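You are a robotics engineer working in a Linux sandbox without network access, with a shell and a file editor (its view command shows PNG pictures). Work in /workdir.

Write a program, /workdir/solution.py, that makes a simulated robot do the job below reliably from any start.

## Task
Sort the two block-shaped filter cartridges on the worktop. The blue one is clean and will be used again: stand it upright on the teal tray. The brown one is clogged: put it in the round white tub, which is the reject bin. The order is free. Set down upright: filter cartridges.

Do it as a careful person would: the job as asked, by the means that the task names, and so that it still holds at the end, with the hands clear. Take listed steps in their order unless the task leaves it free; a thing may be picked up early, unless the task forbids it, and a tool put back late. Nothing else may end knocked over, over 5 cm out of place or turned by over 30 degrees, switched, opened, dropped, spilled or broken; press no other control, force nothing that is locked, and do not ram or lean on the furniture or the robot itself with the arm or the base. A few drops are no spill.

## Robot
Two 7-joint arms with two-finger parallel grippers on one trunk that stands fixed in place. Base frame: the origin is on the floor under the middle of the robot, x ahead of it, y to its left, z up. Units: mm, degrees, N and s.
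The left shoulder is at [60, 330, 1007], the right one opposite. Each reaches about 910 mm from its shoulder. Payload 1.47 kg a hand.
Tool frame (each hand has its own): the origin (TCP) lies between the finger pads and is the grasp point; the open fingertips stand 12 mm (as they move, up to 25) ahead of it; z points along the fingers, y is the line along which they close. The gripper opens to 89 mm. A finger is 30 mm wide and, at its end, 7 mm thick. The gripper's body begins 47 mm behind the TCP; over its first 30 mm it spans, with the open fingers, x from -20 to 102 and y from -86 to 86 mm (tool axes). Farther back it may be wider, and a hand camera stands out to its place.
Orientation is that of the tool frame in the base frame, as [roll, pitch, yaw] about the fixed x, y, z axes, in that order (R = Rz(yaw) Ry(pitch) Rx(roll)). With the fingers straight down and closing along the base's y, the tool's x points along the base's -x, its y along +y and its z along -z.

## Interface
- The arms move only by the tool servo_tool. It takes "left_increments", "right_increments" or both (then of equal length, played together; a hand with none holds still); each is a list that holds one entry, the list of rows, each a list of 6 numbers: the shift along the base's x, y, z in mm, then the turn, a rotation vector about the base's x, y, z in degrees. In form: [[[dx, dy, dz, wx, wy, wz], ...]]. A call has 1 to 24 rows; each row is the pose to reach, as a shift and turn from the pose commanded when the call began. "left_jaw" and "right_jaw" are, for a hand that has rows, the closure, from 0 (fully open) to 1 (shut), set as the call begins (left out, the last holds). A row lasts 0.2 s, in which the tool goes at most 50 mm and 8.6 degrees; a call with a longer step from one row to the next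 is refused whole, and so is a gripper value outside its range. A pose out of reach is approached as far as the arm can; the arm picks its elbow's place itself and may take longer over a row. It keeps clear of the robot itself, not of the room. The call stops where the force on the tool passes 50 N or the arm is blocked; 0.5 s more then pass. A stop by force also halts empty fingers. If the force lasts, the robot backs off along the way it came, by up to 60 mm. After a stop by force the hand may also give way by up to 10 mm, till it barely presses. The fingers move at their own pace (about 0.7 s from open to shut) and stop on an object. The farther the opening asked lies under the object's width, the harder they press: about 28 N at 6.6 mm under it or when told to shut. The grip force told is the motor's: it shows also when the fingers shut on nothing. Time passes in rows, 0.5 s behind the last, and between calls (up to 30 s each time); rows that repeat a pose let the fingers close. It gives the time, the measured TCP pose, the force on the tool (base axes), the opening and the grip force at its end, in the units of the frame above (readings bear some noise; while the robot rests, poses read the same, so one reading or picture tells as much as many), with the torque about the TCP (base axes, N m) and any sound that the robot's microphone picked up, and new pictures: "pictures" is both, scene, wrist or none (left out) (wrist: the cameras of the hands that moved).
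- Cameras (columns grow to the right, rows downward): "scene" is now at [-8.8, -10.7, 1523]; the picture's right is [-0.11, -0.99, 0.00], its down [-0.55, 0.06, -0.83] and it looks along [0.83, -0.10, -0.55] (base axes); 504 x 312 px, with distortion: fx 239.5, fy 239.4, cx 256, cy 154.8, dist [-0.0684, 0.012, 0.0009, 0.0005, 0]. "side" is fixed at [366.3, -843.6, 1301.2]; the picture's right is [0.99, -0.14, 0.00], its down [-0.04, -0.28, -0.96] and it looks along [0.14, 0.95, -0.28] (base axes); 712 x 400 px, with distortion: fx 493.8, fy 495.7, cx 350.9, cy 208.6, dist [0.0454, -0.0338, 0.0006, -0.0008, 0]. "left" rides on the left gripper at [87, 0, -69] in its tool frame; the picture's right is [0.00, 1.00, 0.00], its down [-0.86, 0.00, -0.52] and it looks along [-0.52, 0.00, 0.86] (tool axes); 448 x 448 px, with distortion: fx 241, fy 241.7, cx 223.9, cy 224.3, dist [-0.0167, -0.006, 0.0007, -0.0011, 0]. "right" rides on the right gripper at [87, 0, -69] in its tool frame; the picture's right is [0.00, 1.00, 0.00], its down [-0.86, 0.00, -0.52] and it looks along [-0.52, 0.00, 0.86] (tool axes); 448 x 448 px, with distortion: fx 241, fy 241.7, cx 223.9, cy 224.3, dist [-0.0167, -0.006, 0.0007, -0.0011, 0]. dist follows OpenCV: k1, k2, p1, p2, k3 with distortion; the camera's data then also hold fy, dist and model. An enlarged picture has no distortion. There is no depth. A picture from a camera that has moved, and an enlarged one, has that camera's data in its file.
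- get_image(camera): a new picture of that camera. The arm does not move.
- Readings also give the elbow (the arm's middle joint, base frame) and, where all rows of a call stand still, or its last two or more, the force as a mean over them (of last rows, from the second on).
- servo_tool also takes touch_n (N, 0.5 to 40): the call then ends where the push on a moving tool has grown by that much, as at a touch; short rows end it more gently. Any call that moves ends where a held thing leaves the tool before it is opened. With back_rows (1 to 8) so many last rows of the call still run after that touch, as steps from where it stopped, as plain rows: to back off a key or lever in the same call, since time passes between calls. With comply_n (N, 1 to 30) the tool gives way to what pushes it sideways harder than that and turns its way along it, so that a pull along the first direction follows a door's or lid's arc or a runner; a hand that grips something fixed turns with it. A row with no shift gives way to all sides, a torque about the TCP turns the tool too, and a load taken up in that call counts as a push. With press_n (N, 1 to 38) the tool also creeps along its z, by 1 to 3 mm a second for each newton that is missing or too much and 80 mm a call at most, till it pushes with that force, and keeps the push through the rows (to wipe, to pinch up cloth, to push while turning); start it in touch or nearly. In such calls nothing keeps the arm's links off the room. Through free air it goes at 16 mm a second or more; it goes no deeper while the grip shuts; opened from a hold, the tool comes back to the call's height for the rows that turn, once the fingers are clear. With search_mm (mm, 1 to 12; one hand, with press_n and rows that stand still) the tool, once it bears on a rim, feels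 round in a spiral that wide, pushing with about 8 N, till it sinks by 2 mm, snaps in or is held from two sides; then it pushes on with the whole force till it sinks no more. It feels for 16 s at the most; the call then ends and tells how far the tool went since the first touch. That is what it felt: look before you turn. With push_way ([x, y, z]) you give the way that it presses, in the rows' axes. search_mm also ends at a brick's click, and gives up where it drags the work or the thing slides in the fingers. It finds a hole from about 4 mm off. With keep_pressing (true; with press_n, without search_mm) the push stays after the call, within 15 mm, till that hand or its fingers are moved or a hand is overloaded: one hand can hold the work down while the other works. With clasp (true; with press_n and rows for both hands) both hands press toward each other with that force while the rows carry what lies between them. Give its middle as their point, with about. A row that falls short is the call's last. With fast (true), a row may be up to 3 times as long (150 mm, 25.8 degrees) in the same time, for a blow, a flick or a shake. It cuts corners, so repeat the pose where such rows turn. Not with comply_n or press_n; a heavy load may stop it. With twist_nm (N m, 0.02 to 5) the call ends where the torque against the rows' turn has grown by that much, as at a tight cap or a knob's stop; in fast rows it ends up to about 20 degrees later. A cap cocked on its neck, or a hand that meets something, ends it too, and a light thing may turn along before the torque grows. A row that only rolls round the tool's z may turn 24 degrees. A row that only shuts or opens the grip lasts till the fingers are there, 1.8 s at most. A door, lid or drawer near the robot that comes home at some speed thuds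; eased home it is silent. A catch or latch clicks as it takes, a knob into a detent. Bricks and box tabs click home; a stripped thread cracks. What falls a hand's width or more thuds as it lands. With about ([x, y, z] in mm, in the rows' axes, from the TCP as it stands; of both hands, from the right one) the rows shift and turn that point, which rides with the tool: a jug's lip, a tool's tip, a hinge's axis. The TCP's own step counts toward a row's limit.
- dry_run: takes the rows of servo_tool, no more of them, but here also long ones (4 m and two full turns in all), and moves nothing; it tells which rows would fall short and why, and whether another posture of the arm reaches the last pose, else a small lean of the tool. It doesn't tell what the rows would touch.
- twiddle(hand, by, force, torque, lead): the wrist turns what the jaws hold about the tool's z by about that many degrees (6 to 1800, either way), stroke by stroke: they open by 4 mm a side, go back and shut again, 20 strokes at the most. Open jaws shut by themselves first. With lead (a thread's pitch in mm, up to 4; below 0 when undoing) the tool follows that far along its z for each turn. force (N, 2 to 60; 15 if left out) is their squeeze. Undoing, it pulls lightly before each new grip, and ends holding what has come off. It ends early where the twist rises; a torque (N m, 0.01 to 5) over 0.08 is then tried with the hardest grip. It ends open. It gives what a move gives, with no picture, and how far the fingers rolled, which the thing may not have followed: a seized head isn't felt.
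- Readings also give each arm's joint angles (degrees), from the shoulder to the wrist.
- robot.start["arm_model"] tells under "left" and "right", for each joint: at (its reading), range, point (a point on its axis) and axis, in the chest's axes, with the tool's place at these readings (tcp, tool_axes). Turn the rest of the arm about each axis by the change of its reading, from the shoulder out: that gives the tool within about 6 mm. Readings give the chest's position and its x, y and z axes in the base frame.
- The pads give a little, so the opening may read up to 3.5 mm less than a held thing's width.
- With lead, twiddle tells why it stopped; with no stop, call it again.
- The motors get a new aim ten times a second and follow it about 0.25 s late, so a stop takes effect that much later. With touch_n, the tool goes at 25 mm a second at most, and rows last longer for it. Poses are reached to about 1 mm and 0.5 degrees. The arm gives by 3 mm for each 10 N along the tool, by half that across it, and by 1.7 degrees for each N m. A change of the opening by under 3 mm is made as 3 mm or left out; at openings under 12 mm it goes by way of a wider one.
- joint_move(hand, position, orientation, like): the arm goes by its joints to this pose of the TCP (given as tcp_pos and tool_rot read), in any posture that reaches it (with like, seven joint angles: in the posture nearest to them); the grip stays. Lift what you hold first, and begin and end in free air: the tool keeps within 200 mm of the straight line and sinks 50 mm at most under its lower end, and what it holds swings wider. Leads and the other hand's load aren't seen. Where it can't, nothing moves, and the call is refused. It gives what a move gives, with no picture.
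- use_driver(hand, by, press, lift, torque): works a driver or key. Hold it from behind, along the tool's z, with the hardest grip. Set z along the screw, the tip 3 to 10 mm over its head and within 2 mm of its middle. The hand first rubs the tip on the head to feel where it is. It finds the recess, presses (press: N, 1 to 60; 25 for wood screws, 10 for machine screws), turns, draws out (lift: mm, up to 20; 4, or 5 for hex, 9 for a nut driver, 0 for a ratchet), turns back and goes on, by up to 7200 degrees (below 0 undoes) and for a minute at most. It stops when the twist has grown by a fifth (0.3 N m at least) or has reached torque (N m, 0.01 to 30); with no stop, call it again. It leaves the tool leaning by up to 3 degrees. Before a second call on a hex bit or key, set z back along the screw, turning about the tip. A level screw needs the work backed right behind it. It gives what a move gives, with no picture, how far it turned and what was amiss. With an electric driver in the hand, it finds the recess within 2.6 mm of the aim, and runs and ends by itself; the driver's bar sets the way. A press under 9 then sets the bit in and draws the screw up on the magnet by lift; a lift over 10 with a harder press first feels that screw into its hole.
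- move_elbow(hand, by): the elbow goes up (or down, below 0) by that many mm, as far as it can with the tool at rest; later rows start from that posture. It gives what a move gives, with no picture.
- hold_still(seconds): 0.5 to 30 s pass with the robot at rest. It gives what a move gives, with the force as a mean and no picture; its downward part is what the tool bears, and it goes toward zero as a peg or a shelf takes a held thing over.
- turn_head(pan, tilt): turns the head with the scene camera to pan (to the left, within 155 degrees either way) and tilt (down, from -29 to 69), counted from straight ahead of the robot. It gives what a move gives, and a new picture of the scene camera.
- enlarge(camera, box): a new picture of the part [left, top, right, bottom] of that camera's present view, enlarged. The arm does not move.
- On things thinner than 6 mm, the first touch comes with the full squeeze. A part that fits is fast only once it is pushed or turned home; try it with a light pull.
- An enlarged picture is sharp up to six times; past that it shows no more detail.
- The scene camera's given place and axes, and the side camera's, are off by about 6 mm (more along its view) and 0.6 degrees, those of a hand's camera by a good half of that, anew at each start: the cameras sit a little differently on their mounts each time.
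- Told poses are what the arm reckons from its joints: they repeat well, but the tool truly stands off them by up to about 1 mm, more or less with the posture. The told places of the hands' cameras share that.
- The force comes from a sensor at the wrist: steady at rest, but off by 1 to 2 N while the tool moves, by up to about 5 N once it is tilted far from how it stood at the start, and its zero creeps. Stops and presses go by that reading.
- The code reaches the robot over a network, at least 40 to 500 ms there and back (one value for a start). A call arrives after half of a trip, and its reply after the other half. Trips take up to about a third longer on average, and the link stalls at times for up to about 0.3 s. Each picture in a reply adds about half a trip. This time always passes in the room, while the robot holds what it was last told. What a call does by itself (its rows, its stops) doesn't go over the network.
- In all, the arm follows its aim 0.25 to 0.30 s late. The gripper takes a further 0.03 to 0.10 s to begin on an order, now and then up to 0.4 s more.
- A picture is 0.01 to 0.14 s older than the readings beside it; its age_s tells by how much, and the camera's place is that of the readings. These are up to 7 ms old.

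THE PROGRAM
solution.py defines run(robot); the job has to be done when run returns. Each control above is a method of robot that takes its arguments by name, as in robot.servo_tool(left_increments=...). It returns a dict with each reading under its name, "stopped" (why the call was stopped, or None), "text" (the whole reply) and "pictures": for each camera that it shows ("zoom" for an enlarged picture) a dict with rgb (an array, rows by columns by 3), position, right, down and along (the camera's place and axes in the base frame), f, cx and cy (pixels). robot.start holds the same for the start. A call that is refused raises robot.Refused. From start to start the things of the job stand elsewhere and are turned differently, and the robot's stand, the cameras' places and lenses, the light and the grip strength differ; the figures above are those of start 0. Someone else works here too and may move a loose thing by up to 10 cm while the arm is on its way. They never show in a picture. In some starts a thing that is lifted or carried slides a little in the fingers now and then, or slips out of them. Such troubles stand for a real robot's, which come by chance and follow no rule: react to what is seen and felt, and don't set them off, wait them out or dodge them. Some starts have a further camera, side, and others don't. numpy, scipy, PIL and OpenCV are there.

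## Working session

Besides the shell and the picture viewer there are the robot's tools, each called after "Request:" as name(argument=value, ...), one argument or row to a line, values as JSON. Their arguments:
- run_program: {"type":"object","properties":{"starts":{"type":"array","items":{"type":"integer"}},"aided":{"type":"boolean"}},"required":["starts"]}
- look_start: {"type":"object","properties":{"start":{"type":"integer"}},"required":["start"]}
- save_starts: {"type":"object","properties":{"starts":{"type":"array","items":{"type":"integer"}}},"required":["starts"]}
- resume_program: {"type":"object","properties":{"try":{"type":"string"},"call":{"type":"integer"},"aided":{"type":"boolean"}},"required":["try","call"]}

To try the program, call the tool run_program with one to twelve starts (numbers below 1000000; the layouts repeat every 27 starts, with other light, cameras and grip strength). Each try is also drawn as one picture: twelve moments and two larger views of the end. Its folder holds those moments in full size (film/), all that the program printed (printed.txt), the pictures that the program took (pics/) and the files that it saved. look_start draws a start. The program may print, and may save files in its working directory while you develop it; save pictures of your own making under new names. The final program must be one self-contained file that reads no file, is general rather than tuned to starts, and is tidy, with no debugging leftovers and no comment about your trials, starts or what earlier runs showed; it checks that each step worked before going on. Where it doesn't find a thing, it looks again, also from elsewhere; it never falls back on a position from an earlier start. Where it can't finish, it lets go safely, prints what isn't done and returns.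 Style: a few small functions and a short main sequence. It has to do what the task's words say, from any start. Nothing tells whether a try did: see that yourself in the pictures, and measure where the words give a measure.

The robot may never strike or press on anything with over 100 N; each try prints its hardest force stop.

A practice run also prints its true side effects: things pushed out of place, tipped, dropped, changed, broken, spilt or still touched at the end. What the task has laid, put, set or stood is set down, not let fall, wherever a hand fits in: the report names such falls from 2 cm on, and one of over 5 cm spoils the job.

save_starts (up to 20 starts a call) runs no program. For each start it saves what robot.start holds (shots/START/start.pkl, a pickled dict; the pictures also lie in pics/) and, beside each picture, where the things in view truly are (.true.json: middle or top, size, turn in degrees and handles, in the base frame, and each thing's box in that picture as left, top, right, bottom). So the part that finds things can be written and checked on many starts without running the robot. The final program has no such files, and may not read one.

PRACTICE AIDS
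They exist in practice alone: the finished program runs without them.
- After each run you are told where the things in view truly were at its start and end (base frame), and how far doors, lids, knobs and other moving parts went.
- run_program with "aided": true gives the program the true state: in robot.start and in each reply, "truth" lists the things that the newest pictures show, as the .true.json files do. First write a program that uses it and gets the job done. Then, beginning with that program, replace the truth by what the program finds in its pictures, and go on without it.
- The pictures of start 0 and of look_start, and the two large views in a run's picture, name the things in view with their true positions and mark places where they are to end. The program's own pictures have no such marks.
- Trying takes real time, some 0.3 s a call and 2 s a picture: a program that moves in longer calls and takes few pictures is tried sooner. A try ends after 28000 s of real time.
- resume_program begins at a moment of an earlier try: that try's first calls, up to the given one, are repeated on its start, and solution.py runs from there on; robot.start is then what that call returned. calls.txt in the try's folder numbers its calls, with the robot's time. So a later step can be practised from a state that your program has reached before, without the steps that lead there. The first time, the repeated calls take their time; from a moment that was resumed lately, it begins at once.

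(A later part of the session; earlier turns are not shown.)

Request:
run_program(
  starts=[146,147,148,149,150,151,152,153,154,155,156,157],
)

```text
start 146: the program ran to its end; ended at 183 s after 109 calls; force stops 0; side effects: none; picture: runs/027_start146/film.png
truly, at the start (base frame, mm): filter cartridge middle [471.0, 302.0, 960.0], turned -57.0 degrees; meal tray middle [614.0, -219.0, 920.0], turned 8.0 degrees; clogged filter cartridge middle [407.0, 106.0, 960.0], turned -62.0 degrees; plastic tub middle [696.0, 365.0, 980.0], turned 98.0 degrees
truly, at the end (base frame, mm): filter cartridge middle [587.0, -212.0, 965.0], turned -46.0 degrees; meal tray middle [614.0, -219.0, 920.0], turned 8.0 degrees; clogged filter cartridge middle [705.0, 366.0, 964.0], turned 3.0 degrees; plastic tub middle [696.0, 365.0, 980.0], turned 98.0 degrees; coffee maker lid middle [92.0, 668.0, 1152.0], turned to -0.0 degrees (shut 0.0, open 88.0); coffee maker power switch middle [127.0, 554.0, 926.0], turned to -0.0 degrees (shut 0.0, open 50.0); toaster browning dial middle [666.0, 628.0, 948.0], turned to 100.0 degrees (shut 0.0, open 250.0)
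truly, parts that move: coffee maker lid turns from 0 (shut) to 88 (open) degrees: -0 at the start, -0 to -0 on the way, -0 at the end; coffee maker power switch turns from 0 (shut) to 50 (open) degrees: -0 at the start, -0 to -0 on the way, -0 at the end; toaster browning dial turns from 0 (shut) to 250 (open) degrees: 100 at the start, 100 to 100 on the way, 100 at the end; toaster cancel button slides from 0 (shut) to 2 (open) mm: -0 at the start, -0 to -0 on the way, -0 at the end; crockery cupboard cutlery drawer slides from 0 (shut) to 440 (open) mm: 0 at the start, 0 to 0 on the way, 0 at the end; toaster lever slides from 0 (shut) to 76 (open) mm: -0 at the start, -0 to -0 on the way, -0 at the end

start 147: the program ran to its end; ended at 182 s after 114 calls; force stops 0; side effects: none; picture: runs/027_start147/film.png
truly, at the start (base frame, mm): filter cartridge middle [462.0, 348.0, 960.0], turned -18.0 degrees; meal tray middle [524.0, -259.0, 920.0], turned -174.0 degrees; clogged filter cartridge middle [400.0, 90.0, 960.0], turned -24.0 degrees; plastic tub middle [659.0, 215.0, 980.0], turned 20.0 degrees
truly, at the end (base frame, mm): filter cartridge middle [484.0, -234.0, 965.0], turned -53.0 degrees; meal tray middle [524.0, -259.0, 920.0], turned -174.0 degrees; clogged filter cartridge middle [665.0, 215.0, 964.0], turned -11.0 degrees; plastic tub middle [659.0, 215.0, 980.0], turned 20.0 degrees; coffee maker lid middle [92.0, 668.0, 1152.0], turned to -0.0 degrees (shut 0.0, open 88.0); coffee maker power switch middle [127.0, 554.0, 926.0], turned to -0.0 degrees (shut 0.0, open 50.0)
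truly, parts that move: coffee maker lid turns from 0 (shut) to 88 (open) degrees: -0 at the start, -0 to -0 on the way, -0 at the end; coffee maker power switch turns from 0 (shut) to 50 (open) degrees: -0 at the start, -0 to -0 on the way, -0 at the end; crockery cupboard cutlery drawer slides from 0 (shut) to 440 (open) mm: 0 at the start, 0 to 0 on the way, 0 at the end; toaster browning dial turns from 0 (shut) to 250 (open) degrees: 100 at the start, 100 to 100 on the way, 100 at the end; toaster cancel button slides from 0 (shut) to 2 (open) mm: -0 at the start, -0 to -0 on the way, -0 at the end

start 148: the program ran to its end; ended at 179 s after 110 calls; force stops 0; side effects: none; picture: runs/027_start148/film.png
truly, at the start (base frame, mm): filter cartridge middle [499.0, 482.0, 960.0], turned -128.0 degrees; meal tray middle [602.0, -187.0, 920.0], turned -6.0 degrees; clogged filter cartridge middle [512.0, 231.0, 960.0], turned 157.0 degrees; plastic tub middle [780.0, 279.0, 980.0], turned -90.0 degrees
truly, at the end (base frame, mm): filter cartridge middle [598.0, -186.0, 965.0], turned 136.0 degrees; meal tray middle [602.0, -187.0, 920.0], turned -6.0 degrees; clogged filter cartridge middle [793.0, 274.0, 964.0], turned 176.0 degrees; plastic tub middle [780.0, 279.0, 980.0], turned -89.0 degrees; two-handled beaker middle [701.0, 616.0, 1416.0], turned -45.0 degrees; coffee maker lid middle [142.0, 718.0, 1152.0], turned to -0.0 degrees (shut 0.0, open 88.0); coffee maker power switch middle [177.0, 604.0, 926.0], turned to -0.0 degrees (shut 0.0, open 50.0)
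truly, parts that move: coffee maker lid turns from 0 (shut) to 88 (open) degrees: -0 at the start, -0 to -0 on the way, -0 at the end; coffee maker power switch turns from 0 (shut) to 50 (open) degrees: -0 at the start, -0 to -0 on the way, -0 at the end; crockery cupboard cutlery drawer slides from 0 (shut) to 440 (open) mm: 0 at the start, 0 to 0 on the way, 0 at the end; toaster browning dial turns from 0 (shut) to 250 (open) degrees: 100 at the start, 100 to 100 on the way, 100 at the end; toaster cancel button slides from 0 (shut) to 2 (open) mm: -0 at the start, -0 to -0 on the way, -0 at the end; toaster lever slides from 0 (shut) to 76 (open) mm: -0 at the start, -0 to -0 on the way, -0 at the end

start 149: the program ran to its end; ended at 247 s after 132 calls; force stops 0; side effects: none; picture: runs/027_start149/film.png
truly, at the start (base frame, mm): filter cartridge middle [443.0, 487.0, 960.0], turned -74.0 degrees; meal tray middle [620.0, -137.0, 920.0], turned -11.0 degrees; clogged filter cartridge middle [406.0, 257.0, 960.0], turned -151.0 degrees; plastic tub middle [652.0, 388.0, 980.0], turned 1.0 degrees
truly, at the end (base frame, mm): filter cartridge middle [621.0, -136.0, 965.0], turned 141.0 degrees; meal tray middle [620.0, -137.0, 920.0], turned -11.0 degrees; clogged filter cartridge middle [665.0, 389.0, 964.0], turned 5.0 degrees; plastic tub middle [652.0, 388.0, 980.0], turned 1.0 degrees
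truly, parts that move: toaster browning dial turns from 0 (shut) to 250 (open) degrees: 100 at the start, 100 to 100 on the way, 100 at the end; coffee maker power switch turns from 0 (shut) to 50 (open) degrees: -0 at the start, -0 to -0 on the way, -0 at the end; toaster cancel button slides from 0 (shut) to 2 (open) mm: -0 at the start, -0 to -0 on the way, -0 at the end; toaster lever slides from 0 (shut) to 76 (open) mm: -0 at the start, -0 to -0 on the way, -0 at the end; crockery cupboard cutlery drawer slides from 0 (shut) to 440 (open) mm: 0 at the start, 0 to 0 on the way, 0 at the end

start 150: the program ran to its end; ended at 211 s after 126 calls; force stops 0; side effects: none; picture: runs/027_start150/film.png
truly, at the start (base frame, mm): filter cartridge middle [474.0, 399.0, 960.0], turned -52.0 degrees; meal tray middle [651.0, -165.0, 920.0], turned 58.0 degrees; clogged filter cartridge middle [467.0, 135.0, 960.0], turned 20.0 degrees; plastic tub middle [713.0, 327.0, 980.0], turned 10.0 degrees
truly, at the end (base frame, mm): filter cartridge middle [656.0, -170.0, 965.0], turned 140.0 degrees; meal tray middle [651.0, -165.0, 920.0], turned 58.0 degrees; clogged filter cartridge middle [732.0, 326.0, 964.0], turned 0.0 degrees; plastic tub middle [713.0, 327.0, 980.0], turned 10.0 degrees; coffee maker lid middle [92.0, 668.0, 1152.0], turned to -0.0 degrees (shut 0.0, open 88.0); coffee maker power switch middle [127.0, 554.0, 926.0], turned to -0.0 degrees (shut 0.0, open 50.0)
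truly, parts that move: coffee maker lid turns from 0 (shut) to 88 (open) degrees: -0 at the start, -0 to -0 on the way, -0 at the end; coffee maker power switch turns from 0 (shut) to 50 (open) degrees: -0 at the start, -0 to -0 on the way, -0 at the end; toaster browning dial turns from 0 (shut) to 250 (open) degrees: 100 at the start, 100 to 100 on the way, 100 at the end; toaster cancel button slides from 0 (shut) to 2 (open) mm: -0 at the start, -0 to -0 on the way, -0 at the end; toaster lever slides from 0 (shut) to 76 (open) mm: -0 at the start, -0 to -0 on the way, -0 at the end; crockery cupboard cutlery drawer slides from 0 (shut) to 440 (open) mm: 0 at the start, 0 to 0 on the way, 0 at the end

start 151: the program ran to its end; ended at 171 s after 113 calls; force stops 0; side effects: none; picture: runs/027_start151/film.png
truly, at the start (base frame, mm): filter cartridge middle [459.0, 183.0, 960.0], turned 112.0 degrees; meal tray middle [672.0, -151.0, 920.0], turned 171.0 degrees; clogged filter cartridge middle [648.0, 209.0, 960.0], turned -119.0 degrees; plastic tub middle [828.0, 217.0, 980.0], turned 100.0 degrees
truly, at the end (base frame, mm): filter cartridge middle [641.0, -151.0, 965.0], turned 140.0 degrees; meal tray middle [672.0, -151.0, 920.0], turned 171.0 degrees; clogged filter cartridge middle [848.0, 218.0, 964.0], turned 172.0 degrees; plastic tub middle [828.0, 217.0, 980.0], turned 100.0 degrees; two-handled beaker middle [651.0, 566.0, 1416.0], turned -45.0 degrees; two-handled beaker middle [705.0, 621.0, 1416.0], turned -45.0 degrees; coffee maker lid middle [92.0, 668.0, 1152.0], turned to -0.0 degrees (shut 0.0, open 88.0); mug middle [290.0, 808.0, 1399.0], turned 68.0 degrees
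truly, parts that move: coffee maker lid turns from 0 (shut) to 88 (open) degrees: -0 at the start, -0 to -0 on the way, -0 at the end; coffee maker power switch turns from 0 (shut) to 50 (open) degrees: -0 at the start, -0 to -0 on the way, -0 at the end; crockery cupboard cutlery drawer slides from 0 (shut) to 440 (open) mm: 0 at the start, 0 to 0 on the way, 0 at the end; toaster browning dial turns from 0 (shut) to 250 (open) degrees: 100 at the start, 100 to 100 on the way, 100 at the end

start 152: the program ran to its end; ended at 244 s after 150 calls; force stops 0; side effects: none; picture: runs/027_start152/film.png
truly, at the start (base frame, mm): filter cartridge middle [467.0, 321.0, 960.0], turned 119.0 degrees; meal tray middle [726.0, -66.0, 920.0], turned 19.0 degrees; clogged filter cartridge middle [547.0, 258.0, 960.0], turned -76.0 degrees; plastic tub middle [707.0, 397.0, 980.0], turned -88.0 degrees
truly, at the end (base frame, mm): filter cartridge middle [728.0, -64.0, 965.0], turned 150.0 degrees; meal tray middle [726.0, -66.0, 920.0], turned 19.0 degrees; clogged filter cartridge middle [727.0, 398.0, 964.0], turned 6.0 degrees; plastic tub middle [707.0, 397.0, 980.0], turned -88.0 degrees; coffee maker lid middle [142.0, 718.0, 1152.0], turned to -0.0 degrees (shut 0.0, open 88.0); coffee maker power switch middle [177.0, 604.0, 926.0], turned to -0.0 degrees (shut 0.0, open 50.0)
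truly, parts that move: coffee maker lid turns from 0 (shut) to 88 (open) degrees: -0 at the start, -0 to -0 on the way, -0 at the end; coffee maker power switch turns from 0 (shut) to 50 (open) degrees: -0 at the start, -0 to -0 on the way, -0 at the end; toaster browning dial turns from 0 (shut) to 250 (open) degrees: 100 at the start, 100 to 100 on the way, 100 at the end; crockery cupboard cutlery drawer slides from 0 (shut) to 440 (open) mm: 0 at the start, 0 to 0 on the way, 0 at the end; toaster cancel button slides from 0 (shut) to 2 (open) mm: -0 at the start, -0 to -0 on the way, -0 at the end; toaster lever slides from 0 (shut) to 76 (open) mm: -0 at the start, -0 to -0 on the way, -0 at the end

start 153: the program ran to its end; ended at 197 s after 100 calls; force stops 0; side effects: none; picture: runs/027_start153/film.png
truly, at the start (base frame, mm): filter cartridge middle [405.0, 450.0, 960.0], turned 42.0 degrees; meal tray middle [522.0, -224.0, 922.0], turned 83.0 degrees; clogged filter cartridge middle [443.0, 87.0, 960.0], turned 141.0 degrees; plastic tub middle [699.0, 187.0, 980.0], turned -164.0 degrees
truly, at the end (base frame, mm): filter cartridge middle [508.0, -125.0, 966.0], turned -46.0 degrees; meal tray middle [522.0, -224.0, 922.0], turned 83.0 degrees; clogged filter cartridge middle [717.0, 179.0, 964.0], turned 166.0 degrees; plastic tub middle [699.0, 187.0, 980.0], turned -164.0 degrees; two-handled beaker middle [651.0, 566.0, 1416.0], turned -45.0 degrees; coffee maker lid middle [92.0, 668.0, 1152.0], turned to -0.0 degrees (shut 0.0, open 88.0)
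truly, parts that move: coffee maker lid turns from 0 (shut) to 88 (open) degrees: -0 at the start, -0 to -0 on the way, -0 at the end; coffee maker power switch turns from 0 (shut) to 50 (open) degrees: -0 at the start, -0 to -0 on the way, -0 at the end; toaster browning dial turns from 0 (shut) to 250 (open) degrees: 100 at the start, 100 to 100 on the way, 100 at the end; crockery cupboard cutlery drawer slides from 0 (shut) to 440 (open) mm: 0 at the start, 0 to 0 on the way, 0 at the end; toaster cancel button slides from 0 (shut) to 2 (open) mm: -0 at the start, -0 to -0 on the way, -0 at the end; toaster lever slides from 0 (shut) to 76 (open) mm: -0 at the start, -0 to -0 on the way, -0 at the end

start 154: the program ran to its end; ended at 203 s after 132 calls; force stops 0; side effects: none; picture: runs/027_start154/film.png
truly, at the start (base frame, mm): filter cartridge middle [473.0, 405.0, 960.0], turned -109.0 degrees; meal tray middle [691.0, -236.0, 920.0], turned 10.0 degrees; clogged filter cartridge middle [521.0, 83.0, 960.0], turned -161.0 degrees; plastic tub middle [766.0, 178.0, 980.0], turned -170.0 degrees
truly, at the end (base frame, mm): filter cartridge middle [663.0, -208.0, 965.0], turned 138.0 degrees; meal tray middle [691.0, -236.0, 920.0], turned 10.0 degrees; clogged filter cartridge middle [785.0, 173.0, 964.0], turned 167.0 degrees; plastic tub middle [766.0, 178.0, 980.0], turned -170.0 degrees; coffee maker lid middle [142.0, 668.0, 1152.0], turned to -0.0 degrees (shut 0.0, open 88.0); coffee maker power switch middle [177.0, 554.0, 926.0], turned to -0.0 degrees (shut 0.0, open 50.0); coffee carafe middle [162.0, 634.0, 1003.0], turned 0.0 degrees; mug middle [340.0, 808.0, 1399.0], turned 68.0 degrees
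truly, parts that move: coffee maker lid turns from 0 (shut) to 88 (open) degrees: -0 at the start, -0 to -0 on the way, -0 at the end; coffee maker power switch turns from 0 (shut) to 50 (open) degrees: -0 at the start, -0 to -0 on the way, -0 at the end; crockery cupboard cutlery drawer slides from 0 (shut) to 440 (open) mm: 0 at the start, 0 to 0 on the way, 0 at the end; toaster browning dial turns from 0 (shut) to 250 (open) degrees: 100 at the start, 100 to 100 on the way, 100 at the end; toaster cancel button slides from 0 (shut) to 2 (open) mm: -0 at the start, -0 to -0 on the way, -0 at the end
Starting over: the brown cartridge slid in the fingers and was set down for a new grip.

start 155: the program ran to its end; ended at 421 s after 246 calls; force stops 0; side effects: none; picture: runs/027_start155/film.png
truly, at the start (base frame, mm): filter cartridge middle [503.0, 302.0, 960.0], turned -84.0 degrees; meal tray middle [601.0, -150.0, 922.0], turned -143.0 degrees; clogged filter cartridge middle [482.0, 176.0, 960.0], turned -53.0 degrees; plastic tub middle [715.0, 277.0, 980.0], turned -5.0 degrees
truly, at the end (base frame, mm): filter cartridge middle [604.0, -154.0, 967.0], turned -42.0 degrees; meal tray middle [601.0, -150.0, 922.0], turned -143.0 degrees; clogged filter cartridge middle [732.0, 275.0, 964.0], turned -5.0 degrees; plastic tub middle [715.0, 277.0, 980.0], turned -5.0 degrees; coffee maker power switch middle [177.0, 604.0, 926.0], turned to -0.0 degrees (shut 0.0, open 50.0)
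truly, parts that move: coffee maker power switch turns from 0 (shut) to 50 (open) degrees: -0 at the start, -0 to -0 on the way, -0 at the end; crockery cupboard cutlery drawer slides from 0 (shut) to 440 (open) mm: 0 at the start, 0 to 0 on the way, 0 at the end; toaster browning dial turns from 0 (shut) to 250 (open) degrees: 100 at the start, 100 to 100 on the way, 100 at the end; coffee maker lid turns from 0 (shut) to 88 (open) degrees: -0 at the start, -0 to -0 on the way, -0 at the end
Starting over: the brown cartridge slipped out of the fingers.
Starting over: the brown cartridge slid in the fingers and was set down for a new grip.

start 156: the program ran to its end; ended at 205 s after 123 calls; force stops 0; side effects: none; picture: runs/027_start156/film.png
truly, at the start (base frame, mm): filter cartridge middle [573.0, 448.0, 960.0], turned -63.0 degrees; meal tray middle [649.0, -247.0, 922.0], turned -96.0 degrees; clogged filter cartridge middle [460.0, 71.0, 960.0], turned 104.0 degrees; plastic tub middle [796.0, 166.0, 980.0], turned 9.0 degrees
truly, at the end (base frame, mm): filter cartridge middle [647.0, -251.0, 967.0], turned -45.0 degrees; meal tray middle [649.0, -247.0, 922.0], turned -96.0 degrees; clogged filter cartridge middle [813.0, 158.0, 964.0], turned 167.0 degrees; plastic tub middle [796.0, 166.0, 980.0], turned 9.0 degrees; two-handled beaker middle [651.0, 566.0, 1416.0], turned -45.0 degrees; two-handled beaker middle [705.0, 621.0, 1416.0], turned -45.0 degrees; coffee maker lid middle [92.0, 668.0, 1152.0], turned to -0.0 degrees (shut 0.0, open 88.0); mug middle [290.0, 808.0, 1399.0], turned 68.0 degrees; coffee maker power switch middle [127.0, 554.0, 926.0], turned to -0.0 degrees (shut 0.0, open 50.0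); toaster browning dial middle [666.0, 628.0, 948.0], turned to 100.0 degrees (shut 0.0, open 250.0)
truly, parts that move: coffee maker lid turns from 0 (shut) to 88 (open) degrees: -0 at the start, -0 to -0 on the way, -0 at the end; coffee maker power switch turns from 0 (shut) to 50 (open) degrees: -0 at the start, -0 to -0 on the way, -0 at the end; toaster browning dial turns from 0 (shut) to 250 (open) degrees: 100 at the start, 100 to 100 on the way, 100 at the end; toaster cancel button slides from 0 (shut) to 2 (open) mm: -0 at the start, -0 to -0 on the way, -0 at the end; toaster lever slides from 0 (shut) to 76 (open) mm: -0 at the start, -0 to -0 on the way, -0 at the end; crockery cupboard cutlery drawer slides from 0 (shut) to 440 (open) mm: 0 at the start, 0 to 0 on the way, 0 at the end

start 157: the program ran to its end; ended at 191 s after 125 calls; force stops 0; side effects: none; picture: runs/027_start157/film.png
truly, at the start (base frame, mm): filter cartridge middle [493.0, 3.0, 960.0], turned 160.0 degrees; meal tray middle [744.0, -185.0, 920.0], turned 89.0 degrees; clogged filter cartridge middle [569.0, 112.0, 960.0], turned 1.0 degrees; plastic tub middle [836.0, 184.0, 980.0], turned 82.0 degrees
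truly, at the end (base frame, mm): filter cartridge middle [717.0, -123.0, 965.0], turned 145.0 degrees; meal tray middle [744.0, -185.0, 920.0], turned 89.0 degrees; clogged filter cartridge middle [852.0, 182.0, 964.0], turned -10.0 degrees; plastic tub middle [836.0, 184.0, 980.0], turned 82.0 degrees; two-handled beaker middle [651.0, 566.0, 1416.0], turned -45.0 degrees; two-handled beaker middle [705.0, 621.0, 1416.0], turned -45.0 degrees; coffee maker lid middle [92.0, 668.0, 1152.0], turned to -0.0 degrees (shut 0.0, open 88.0); coffee maker power switch middle [127.0, 554.0, 926.0], turned to -0.0 degrees (shut 0.0, open 50.0)
truly, parts that move: coffee maker lid turns from 0 (shut) to 88 (open) degrees: -0 at the start, -0 to -0 on the way, -0 at the end; toaster browning dial turns from 0 (shut) to 250 (open) degrees: 100 at the start, 100 to 100 on the way, 100 at the end; coffee maker power switch turns from 0 (shut) to 50 (open) degrees: -0 at the start, -0 to -0 on the way, -0 at the end; crockery cupboard cutlery drawer slides from 0 (shut) to 440 (open) mm: 0 at the start, 0 to 0 on the way, 0 at the end
Starting over: the brown cartridge slid in the fingers and was set down for a new grip.
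```

View /workdir/runs/027_start155/film.png

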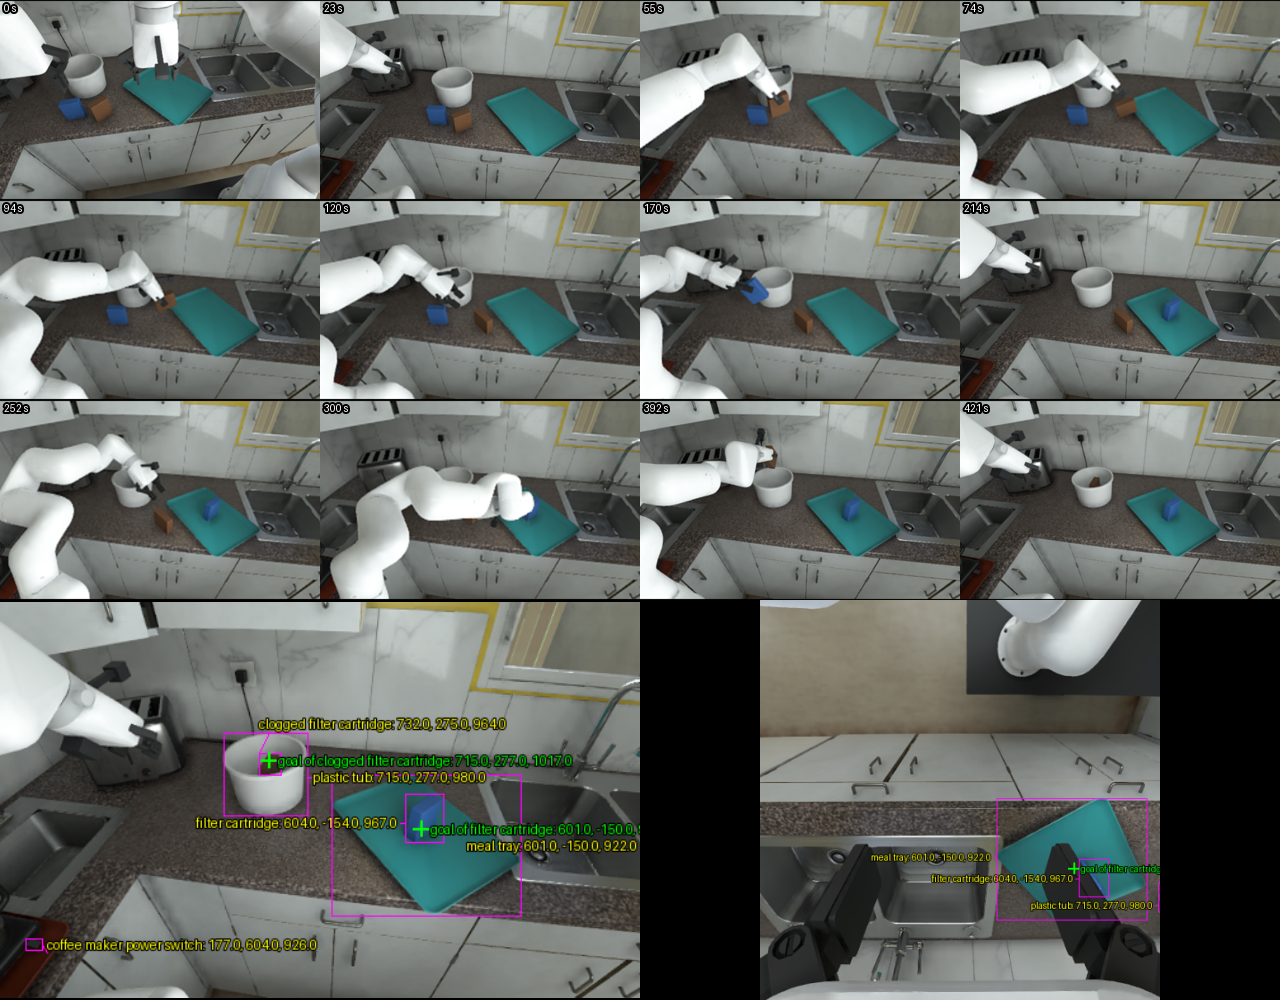

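View /workdir/runs/027_start153/film.png

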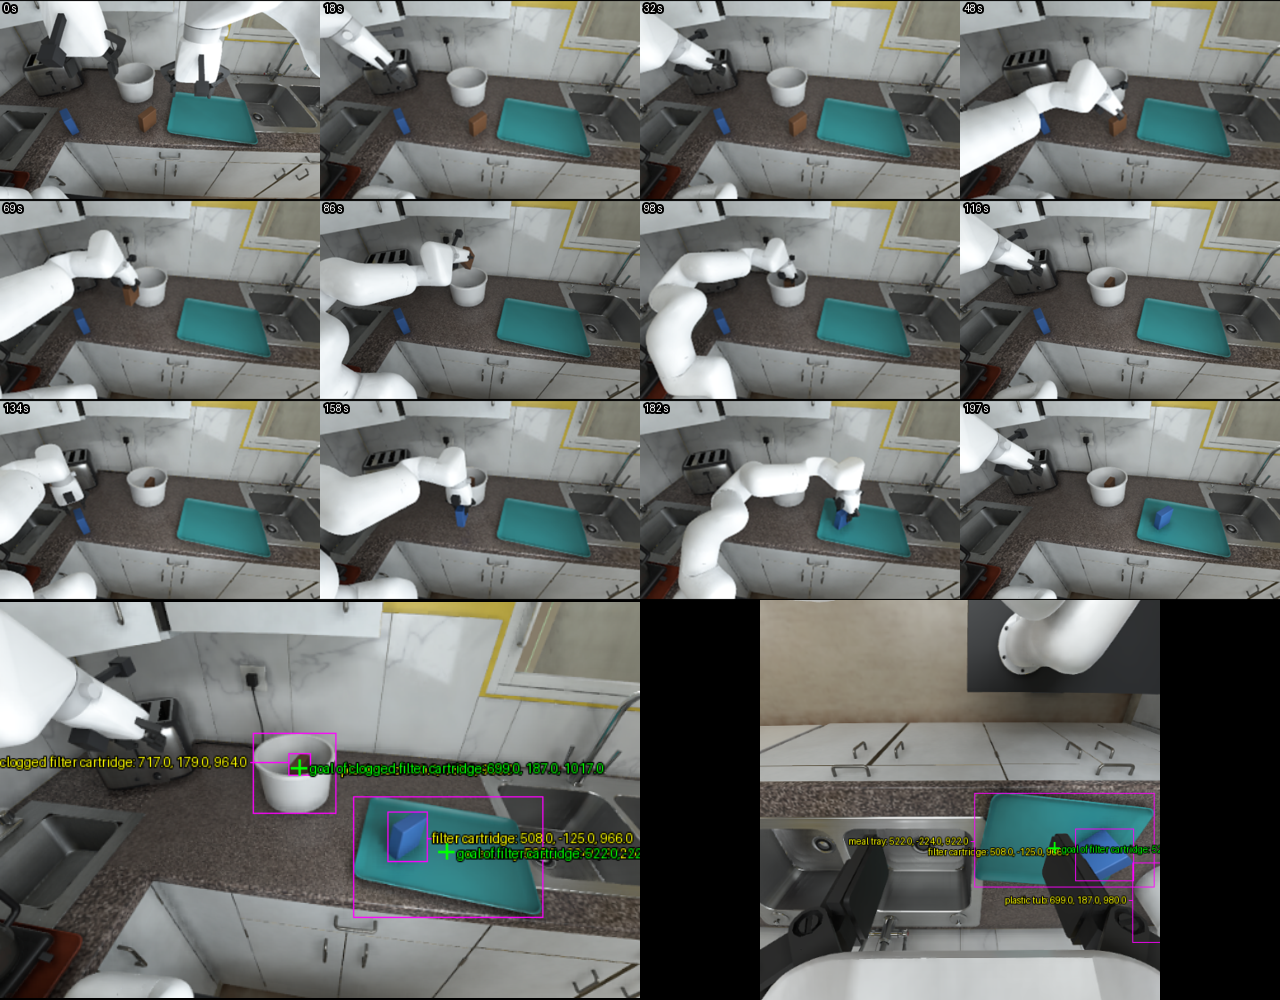

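```bash
cd /workdir; for r in runs/027_*; do echo "$r: $(cat $r/printed.txt | tr '\n' '|')"; cmp $r/solution.py solution.py; done; grep -n -iE "left the tool|thud|stopped" runs/027_start155/calls.txt | cut -c1-220 | head -20
```

```text
runs/027_start146: 
runs/027_start147: 
runs/027_start148: 
runs/027_start149: 
runs/027_start150: 
runs/027_start151: 
runs/027_start152: 
runs/027_start153: 
runs/027_start154: Starting over: the brown cartridge slid in the fingers and was set down for a new grip.|
runs/027_start155: Starting over: the brown cartridge slipped out of the fingers.|Starting over: the brown cartridge slid in the fingers and was set down for a new grip.|
runs/027_start156: 
runs/027_start157: Starting over: the brown cartridge slid in the fingers and was set down for a new grip.|
```

Request:
run_program(
  starts=[158,159,160,188,162,163,164,165,166,167,168,169],
)

```text
start 158: the program ran to its end; ended at 188 s after 127 calls; force stops 0; side effects: none; picture: runs/028_start158/film.png
truly, at the start (base frame, mm): filter cartridge middle [464.0, 187.0, 960.0], turned 28.0 degrees; meal tray middle [672.0, -144.0, 920.0], turned -6.0 degrees; clogged filter cartridge middle [644.0, 103.0, 960.0], turned 150.0 degrees; plastic tub middle [679.0, 335.0, 980.0], turned -93.0 degrees
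truly, at the end (base frame, mm): filter cartridge middle [671.0, -145.0, 965.0], turned -38.0 degrees; meal tray middle [672.0, -144.0, 920.0], turned -6.0 degrees; clogged filter cartridge middle [698.0, 334.0, 964.0], turned -179.0 degrees; plastic tub middle [679.0, 335.0, 980.0], turned -93.0 degrees; two-handled beaker middle [651.0, 566.0, 1416.0], turned -45.0 degrees; coffee maker lid middle [92.0, 668.0, 1152.0], turned to -0.0 degrees (shut 0.0, open 88.0); coffee maker power switch middle [127.0, 554.0, 926.0], turned to -0.0 degrees (shut 0.0, open 50.0)
truly, parts that move: coffee maker lid turns from 0 (shut) to 88 (open) degrees: -0 at the start, -0 to -0 on the way, -0 at the end; coffee maker power switch turns from 0 (shut) to 50 (open) degrees: -0 at the start, -0 to -0 on the way, -0 at the end; crockery cupboard cutlery drawer slides from 0 (shut) to 440 (open) mm: 0 at the start, 0 to 0 on the way, 0 at the end; toaster browning dial turns from 0 (shut) to 250 (open) degrees: 100 at the start, 100 to 100 on the way, 100 at the end; toaster cancel button slides from 0 (shut) to 2 (open) mm: -0 at the start, -0 to -0 on the way, -0 at the end; toaster lever slides from 0 (shut) to 76 (open) mm: -0 at the start, -0 to -0 on the way, -0 at the end
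Starting over: stopped in row 6 (left hand): the held thing left the tool; the commanded pose is now the measured one.

start 159: the program ran to its end; ended at 183 s after 120 calls; force stops 0; side effects: none; picture: runs/028_start159/film.png
truly, at the start (base frame, mm): filter cartridge middle [459.0, 353.0, 960.0], turned 96.0 degrees; meal tray middle [743.0, -183.0, 920.0], turned -4.0 degrees; clogged filter cartridge middle [496.0, 64.0, 960.0], turned -151.0 degrees; plastic tub middle [853.0, 159.0, 980.0], turned 91.0 degrees
truly, at the end (base frame, mm): filter cartridge middle [740.0, -189.0, 965.0], turned 143.0 degrees; meal tray middle [743.0, -183.0, 920.0], turned -4.0 degrees; clogged filter cartridge middle [887.0, 147.0, 964.0], turned 167.0 degrees; plastic tub middle [853.0, 159.0, 980.0], turned 91.0 degrees; coffee maker power switch middle [177.0, 604.0, 926.0], turned to -0.0 degrees (shut 0.0, open 50.0)
truly, parts that move: coffee maker power switch turns from 0 (shut) to 50 (open) degrees: -0 at the start, -0 to -0 on the way, -0 at the end; toaster browning dial turns from 0 (shut) to 250 (open) degrees: 100 at the start, 100 to 100 on the way, 100 at the end; toaster cancel button slides from 0 (shut) to 2 (open) mm: -0 at the start, -0 to -0 on the way, -0 at the end; crockery cupboard cutlery drawer slides from 0 (shut) to 440 (open) mm: 0 at the start, 0 to 0 on the way, 0 at the end

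start 160: the program ran to its end; ended at 170 s after 114 calls; force stops 0; side effects: none; picture: runs/028_start160/film.png
truly, at the start (base frame, mm): filter cartridge middle [664.0, 313.0, 960.0], turned -19.0 degrees; meal tray middle [739.0, -147.0, 920.0], turned -2.0 degrees; clogged filter cartridge middle [449.0, -59.0, 960.0], turned -166.0 degrees; plastic tub middle [848.0, 190.0, 980.0], turned 0.0 degrees
truly, at the end (base frame, mm): filter cartridge middle [711.0, -118.0, 965.0], turned -35.0 degrees; meal tray middle [739.0, -147.0, 920.0], turned -2.0 degrees; clogged filter cartridge middle [877.0, 182.0, 964.0], turned 170.0 degrees; plastic tub middle [848.0, 190.0, 980.0], turned 0.0 degrees; coffee maker lid middle [92.0, 668.0, 1152.0], turned to -0.0 degrees (shut 0.0, open 88.0); mug middle [290.0, 808.0, 1399.0], turned 68.0 degrees; coffee maker power switch middle [127.0, 554.0, 926.0], turned to -0.0 degrees (shut 0.0, open 50.0); toaster browning dial middle [666.0, 628.0, 948.0], turned to 100.0 degrees (shut 0.0, open 250.0)
truly, parts that move: coffee maker lid turns from 0 (shut) to 88 (open) degrees: -0 at the start, -0 to -0 on the way, -0 at the end; coffee maker power switch turns from 0 (shut) to 50 (open) degrees: -0 at the start, -0 to -0 on the way, -0 at the end; toaster browning dial turns from 0 (shut) to 250 (open) degrees: 100 at the start, 100 to 100 on the way, 100 at the end; toaster cancel button slides from 0 (shut) to 2 (open) mm: -0 at the start, -0 to -0 on the way, -0 at the end; toaster lever slides from 0 (shut) to 76 (open) mm: -0 at the start, -0 to -0 on the way, -0 at the end; crockery cupboard cutlery drawer slides from 0 (shut) to 440 (open) mm: 0 at the start, 0 to 0 on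 the way, 0 at the end

start 188: the program ran to its end; ended at 195 s after 107 calls; force stops 0; side effects: none; picture: runs/028_start188/film.png
truly, at the start (base frame, mm): filter cartridge middle [458.0, 423.0, 960.0], turned -1.0 degrees; meal tray middle [632.0, -231.0, 922.0], turned -18.0 degrees; clogged filter cartridge middle [496.0, 75.0, 960.0], turned -92.0 degrees; plastic tub middle [672.0, 203.0, 980.0], turned -65.0 degrees
truly, at the end (base frame, mm): filter cartridge middle [551.0, -161.0, 966.0], turned -45.0 degrees; meal tray middle [632.0, -231.0, 922.0], turned -18.0 degrees; clogged filter cartridge middle [743.0, 161.0, 964.0], turned -14.0 degrees; plastic tub middle [728.0, 164.0, 980.0], turned -65.0 degrees; two-handled beaker middle [701.0, 566.0, 1416.0], turned -45.0 degrees; coffee maker lid middle [142.0, 668.0, 1152.0], turned to -0.0 degrees (shut 0.0, open 88.0); coffee maker power switch middle [177.0, 554.0, 926.0], turned to -0.0 degrees (shut 0.0, open 50.0); coffee carafe middle [162.0, 634.0, 1003.0], turned 0.0 degrees; mug middle [340.0, 808.0, 1399.0], turned 68.0 degrees
truly, parts that move: coffee maker lid turns from 0 (shut) to 88 (open) degrees: -0 at the start, -0 to -0 on the way, -0 at the end; coffee maker power switch turns from 0 (shut) to 50 (open) degrees: -0 at the start, -0 to -0 on the way, -0 at the end; crockery cupboard cutlery drawer slides from 0 (shut) to 440 (open) mm: 0 at the start, 0 to 0 on the way, 0 at the end; toaster browning dial turns from 0 (shut) to 250 (open) degrees: 100 at the start, 100 to 100 on the way, 100 at the end; toaster cancel button slides from 0 (shut) to 2 (open) mm: -0 at the start, -0 to -0 on the way, -0 at the end

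start 162: the program ran to its end; ended at 214 s after 126 calls; force stops 0; side effects: none; picture: runs/028_start162/film.png
truly, at the start (base frame, mm): filter cartridge middle [598.0, 275.0, 960.0], turned 25.0 degrees; meal tray middle [621.0, -93.0, 920.0], turned 95.0 degrees; clogged filter cartridge middle [497.0, 250.0, 960.0], turned 121.0 degrees; plastic tub middle [778.0, 335.0, 980.0], turned 88.0 degrees
truly, at the end (base frame, mm): filter cartridge middle [623.0, -89.0, 965.0], turned -37.0 degrees; meal tray middle [621.0, -93.0, 920.0], turned 95.0 degrees; clogged filter cartridge middle [802.0, 338.0, 964.0], turned -180.0 degrees; plastic tub middle [778.0, 335.0, 980.0], turned 88.0 degrees; coffee maker lid middle [142.0, 668.0, 1152.0], turned to -0.0 degrees (shut 0.0, open 88.0); coffee maker power switch middle [177.0, 554.0, 926.0], turned to -0.0 degrees (shut 0.0, open 50.0); coffee carafe middle [162.0, 634.0, 1003.0], turned 0.0 degrees; mug middle [340.0, 808.0, 1399.0], turned 68.0 degrees
truly, parts that move: coffee maker lid turns from 0 (shut) to 88 (open) degrees: -0 at the start, -0 to -0 on the way, -0 at the end; coffee maker power switch turns from 0 (shut) to 50 (open) degrees: -0 at the start, -0 to -0 on the way, -0 at the end; toaster browning dial turns from 0 (shut) to 250 (open) degrees: 100 at the start, 100 to 100 on the way, 100 at the end; crockery cupboard cutlery drawer slides from 0 (shut) to 440 (open) mm: 0 at the start, 0 to 0 on the way, 0 at the end; toaster lever slides from 0 (shut) to 76 (open) mm: -0 at the start, -0 to -0 on the way, -0 at the end; toaster cancel button slides from 0 (shut) to 2 (open) mm: -0 at the start, -0 to -0 on the way, -0 at the end
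Starting over: the brown cartridge slid in the fingers and was set down for a new grip.

start 163: the program ran to its end; ended at 148 s after 109 calls; force stops 0; side effects: none; picture: runs/028_start163/film.png
truly, at the start (base frame, mm): filter cartridge middle [475.0, 478.0, 960.0], turned 57.0 degrees; meal tray middle [661.0, -27.0, 920.0], turned 26.0 degrees; clogged filter cartridge middle [507.0, 303.0, 960.0], turned -39.0 degrees; plastic tub middle [700.0, 440.0, 980.0], turned -6.0 degrees
truly, at the end (base frame, mm): filter cartridge middle [662.0, -27.0, 965.0], turned -31.0 degrees; meal tray middle [661.0, -27.0, 920.0], turned 26.0 degrees; clogged filter cartridge middle [713.0, 442.0, 964.0], turned 10.0 degrees; plastic tub middle [700.0, 440.0, 980.0], turned -6.0 degrees
truly, parts that move: toaster browning dial turns from 0 (shut) to 250 (open) degrees: 100 at the start, 100 to 100 on the way, 100 at the end; crockery cupboard cutlery drawer slides from 0 (shut) to 440 (open) mm: 0 at the start, 0 to 0 on the way, 0 at the end; toaster lever slides from 0 (shut) to 76 (open) mm: -0 at the start, -0 to -0 on the way, -0 at the end; toaster cancel button slides from 0 (shut) to 2 (open) mm: -0 at the start, -0 to -0 on the way, -0 at the end; coffee maker power switch turns from 0 (shut) to 50 (open) degrees: -0 at the start, -0 to -0 on the way, -0 at the end

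start 164: the program ran to its end; ended at 203 s after 123 calls; force stops 0; side effects: none; picture: runs/028_start164/film.png
truly, at the start (base frame, mm): filter cartridge middle [622.0, 307.0, 960.0], turned -78.0 degrees; meal tray middle [585.0, -102.0, 920.0], turned -145.0 degrees; clogged filter cartridge middle [471.0, 220.0, 960.0], turned 53.0 degrees; plastic tub middle [770.0, 371.0, 980.0], turned 0.0 degrees
truly, at the end (base frame, mm): filter cartridge middle [591.0, -101.0, 965.0], turned 141.0 degrees; meal tray middle [585.0, -102.0, 920.0], turned -145.0 degrees; clogged filter cartridge middle [793.0, 372.0, 964.0], turned 3.0 degrees; plastic tub middle [770.0, 371.0, 980.0], turned 0.0 degrees; coffee maker lid middle [142.0, 718.0, 1152.0], turned to -0.0 degrees (shut 0.0, open 88.0); coffee maker power switch middle [177.0, 604.0, 926.0], turned to -0.0 degrees (shut 0.0, open 50.0)
truly, parts that move: coffee maker lid turns from 0 (shut) to 88 (open) degrees: -0 at the start, -0 to -0 on the way, -0 at the end; coffee maker power switch turns from 0 (shut) to 50 (open) degrees: -0 at the start, -0 to -0 on the way, -0 at the end; crockery cupboard cutlery drawer slides from 0 (shut) to 440 (open) mm: 0 at the start, 0 to 0 on the way, 0 at the end; toaster browning dial turns from 0 (shut) to 250 (open) degrees: 100 at the start, 100 to 100 on the way, 100 at the end; toaster lever slides from 0 (shut) to 76 (open) mm: -0 at the start, -0 to -0 on the way, -0 at the end

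start 165: the program ran to its end; ended at 180 s after 108 calls; force stops 0; side effects: none; picture: runs/028_start165/film.png
truly, at the start (base frame, mm): filter cartridge middle [405.0, 167.0, 960.0], turned 15.0 degrees; meal tray middle [463.0, -154.0, 920.0], turned 84.0 degrees; clogged filter cartridge middle [552.0, 334.0, 960.0], turned 57.0 degrees; plastic tub middle [752.0, 234.0, 980.0], turned -60.0 degrees
truly, at the end (base frame, mm): filter cartridge middle [475.0, -129.0, 965.0], turned -48.0 degrees; meal tray middle [463.0, -154.0, 920.0], turned 84.0 degrees; clogged filter cartridge middle [770.0, 231.0, 964.0], turned -8.0 degrees; plastic tub middle [752.0, 234.0, 980.0], turned -60.0 degrees
truly, parts that move: crockery cupboard cutlery drawer slides from 0 (shut) to 440 (open) mm: 0 at the start, 0 to 0 on the way, 0 at the end; toaster browning dial turns from 0 (shut) to 250 (open) degrees: 100 at the start, 100 to 100 on the way, 100 at the end; toaster cancel button slides from 0 (shut) to 2 (open) mm: -0 at the start, -0 to -0 on the way, -0 at the end

start 166: the program ran to its end; ended at 181 s after 105 calls; force stops 0; side effects: none; picture: runs/028_start166/film.png
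truly, at the start (base frame, mm): filter cartridge middle [553.0, 415.0, 960.0], turned 145.0 degrees; meal tray middle [734.0, 54.0, 920.0], turned 1.0 degrees; clogged filter cartridge middle [388.0, 199.0, 960.0], turned 140.0 degrees; plastic tub middle [720.0, 393.0, 980.0], turned 0.0 degrees; two-handled beaker middle [651.0, 616.0, 1416.0], turned -45.0 degrees; coffee maker lid middle [92.0, 718.0, 1152.0], turned to -0.0 degrees (shut 0.0, open 88.0); coffee maker power switch middle [127.0, 604.0, 926.0], turned to -0.0 degrees (shut 0.0, open 50.0); coffee carafe middle [112.0, 684.0, 1003.0], turned 0.0 degrees; mug middle [290.0, 858.0, 1399.0], turned 68.0 degrees
truly, at the end (base frame, mm): filter cartridge middle [735.0, 55.0, 965.0], turned 158.0 degrees; meal tray middle [734.0, 54.0, 920.0], turned 1.0 degrees; clogged filter cartridge middle [733.0, 390.0, 964.0], turned -175.0 degrees; plastic tub middle [720.0, 393.0, 980.0], turned 0.0 degrees; two-handled beaker middle [651.0, 616.0, 1416.0], turned -45.0 degrees
truly, parts that move: coffee maker lid turns from 0 (shut) to 88 (open) degrees: -0 at the start, -0 to -0 on the way, -0 at the end; coffee maker power switch turns from 0 (shut) to 50 (open) degrees: -0 at the start, -0 to -0 on the way, -0 at the end; toaster browning dial turns from 0 (shut) to 250 (open) degrees: 100 at the start, 100 to 100 on the way, 100 at the end; toaster cancel button slides from 0 (shut) to 2 (open) mm: -0 at the start, -0 to -0 on the way, -0 at the end; toaster lever slides from 0 (shut) to 76 (open) mm: -0 at the start, -0 to -0 on the way, -0 at the end; crockery cupboard cutlery drawer slides from 0 (shut) to 440 (open) mm: 0 at the start, 0 to 0 on the way, 0 at the end

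start 167: the program ran to its end; ended at 173 s after 125 calls; force stops 0; side effects: none; picture: runs/028_start167/film.png
truly, at the start (base frame, mm): filter cartridge middle [393.0, 361.0, 960.0], turned -56.0 degrees; meal tray middle [622.0, -134.0, 920.0], turned 19.0 degrees; clogged filter cartridge middle [521.0, 380.0, 960.0], turned 73.0 degrees; plastic tub middle [721.0, 298.0, 980.0], turned 58.0 degrees
truly, at the end (base frame, mm): filter cartridge middle [621.0, -135.0, 965.0], turned 140.0 degrees; meal tray middle [622.0, -134.0, 920.0], turned 19.0 degrees; clogged filter cartridge middle [739.0, 297.0, 964.0], turned -3.0 degrees; plastic tub middle [721.0, 298.0, 980.0], turned 58.0 degrees; two-handled beaker middle [651.0, 616.0, 1416.0], turned -45.0 degrees
truly, parts that move: coffee maker power switch turns from 0 (shut) to 50 (open) degrees: -0 at the start, -0 to -0 on the way, -0 at the end; toaster browning dial turns from 0 (shut) to 250 (open) degrees: 100 at the start, 100 to 100 on the way, 100 at the end; crockery cupboard cutlery drawer slides from 0 (shut) to 440 (open) mm: 0 at the start, 0 to 0 on the way, 0 at the end; toaster cancel button slides from 0 (shut) to 2 (open) mm: -0 at the start, -0 to -0 on the way, -0 at the end

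start 168: the program ran to its end; ended at 191 s after 115 calls; force stops 0; side effects: none; picture: runs/028_start168/film.png
truly, at the start (base frame, mm): filter cartridge middle [537.0, 326.0, 960.0], turned 129.0 degrees; meal tray middle [650.0, -226.0, 922.0], turned 90.0 degrees; clogged filter cartridge middle [517.0, 208.0, 960.0], turned -83.0 degrees; plastic tub middle [774.0, 199.0, 980.0], turned -18.0 degrees
truly, at the end (base frame, mm): filter cartridge middle [623.0, -229.0, 967.0], turned 135.0 degrees; meal tray middle [650.0, -226.0, 922.0], turned 90.0 degrees; clogged filter cartridge middle [794.0, 195.0, 964.0], turned -10.0 degrees; plastic tub middle [774.0, 199.0, 980.0], turned -18.0 degrees; two-handled beaker middle [651.0, 566.0, 1416.0], turned -45.0 degrees; two-handled beaker middle [705.0, 621.0, 1416.0], turned -45.0 degrees; coffee maker lid middle [92.0, 668.0, 1152.0], turned to -0.0 degrees (shut 0.0, open 88.0); mug middle [290.0, 808.0, 1399.0], turned 68.0 degrees; coffee maker power switch middle [127.0, 554.0, 926.0], turned to -0.0 degrees (shut 0.0, open 50.0)
truly, parts that move: coffee maker lid turns from 0 (shut) to 88 (open) degrees: -0 at the start, -0 to -0 on the way, -0 at the end; coffee maker power switch turns from 0 (shut) to 50 (open) degrees: -0 at the start, -0 to -0 on the way, -0 at the end; toaster browning dial turns from 0 (shut) to 250 (open) degrees: 100 at the start, 100 to 100 on the way, 100 at the end; crockery cupboard cutlery drawer slides from 0 (shut) to 440 (open) mm: 0 at the start, 0 to 0 on the way, 0 at the end; toaster cancel button slides from 0 (shut) to 2 (open) mm: -0 at the start, -0 to -0 on the way, -0 at the end; toaster lever slides from 0 (shut)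 to 76 (open) mm: -0 at the start, -0 to -0 on the way, -0 at the end

start 169: the program ran to its end; ended at 158 s after 116 calls; force stops 0; side effects: none; picture: runs/028_start169/film.png
truly, at the start (base frame, mm): filter cartridge middle [429.0, 420.0, 960.0], turned -88.0 degrees; meal tray middle [627.0, -203.0, 920.0], turned 178.0 degrees; clogged filter cartridge middle [413.0, 251.0, 960.0], turned 3.0 degrees; plastic tub middle [709.0, 187.0, 980.0], turned 141.0 degrees
truly, at the end (base frame, mm): filter cartridge middle [628.0, -203.0, 965.0], turned -43.0 degrees; meal tray middle [627.0, -203.0, 920.0], turned 178.0 degrees; clogged filter cartridge middle [717.0, 183.0, 964.0], turned -13.0 degrees; plastic tub middle [709.0, 187.0, 980.0], turned 141.0 degrees; two-handled beaker middle [651.0, 566.0, 1416.0], turned -45.0 degrees; coffee maker lid middle [92.0, 668.0, 1152.0], turned to -0.0 degrees (shut 0.0, open 88.0); mug middle [290.0, 808.0, 1399.0], turned 68.0 degrees; coffee maker power switch middle [127.0, 554.0, 926.0], turned to -0.0 degrees (shut 0.0, open 50.0); toaster browning dial middle [666.0, 628.0, 948.0], turned to 100.0 degrees (shut 0.0, open 250.0)
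truly, parts that move: coffee maker lid turns from 0 (shut) to 88 (open) degrees: -0 at the start, -0 to -0 on the way, -0 at the end; coffee maker power switch turns from 0 (shut) to 50 (open) degrees: -0 at the start, -0 to -0 on the way, -0 at the end; toaster browning dial turns from 0 (shut) to 250 (open) degrees: 100 at the start, 100 to 100 on the way, 100 at the end; toaster cancel button slides from 0 (shut) to 2 (open) mm: -0 at the start, -0 to -0 on the way, -0 at the end; toaster lever slides from 0 (shut) to 76 (open) mm: -0 at the start, -0 to -0 on the way, -0 at the end; hand sink cold tap turns from 0 (shut) to 120 (open) degrees: 0 at the start, 0 to 0 on the way, 0 at the end; crockery cupboard cutlery drawer slides from 0 (shut) to 440 (open) mm: 0 at the start, 0 to 0 on the way, 0 at the end
```

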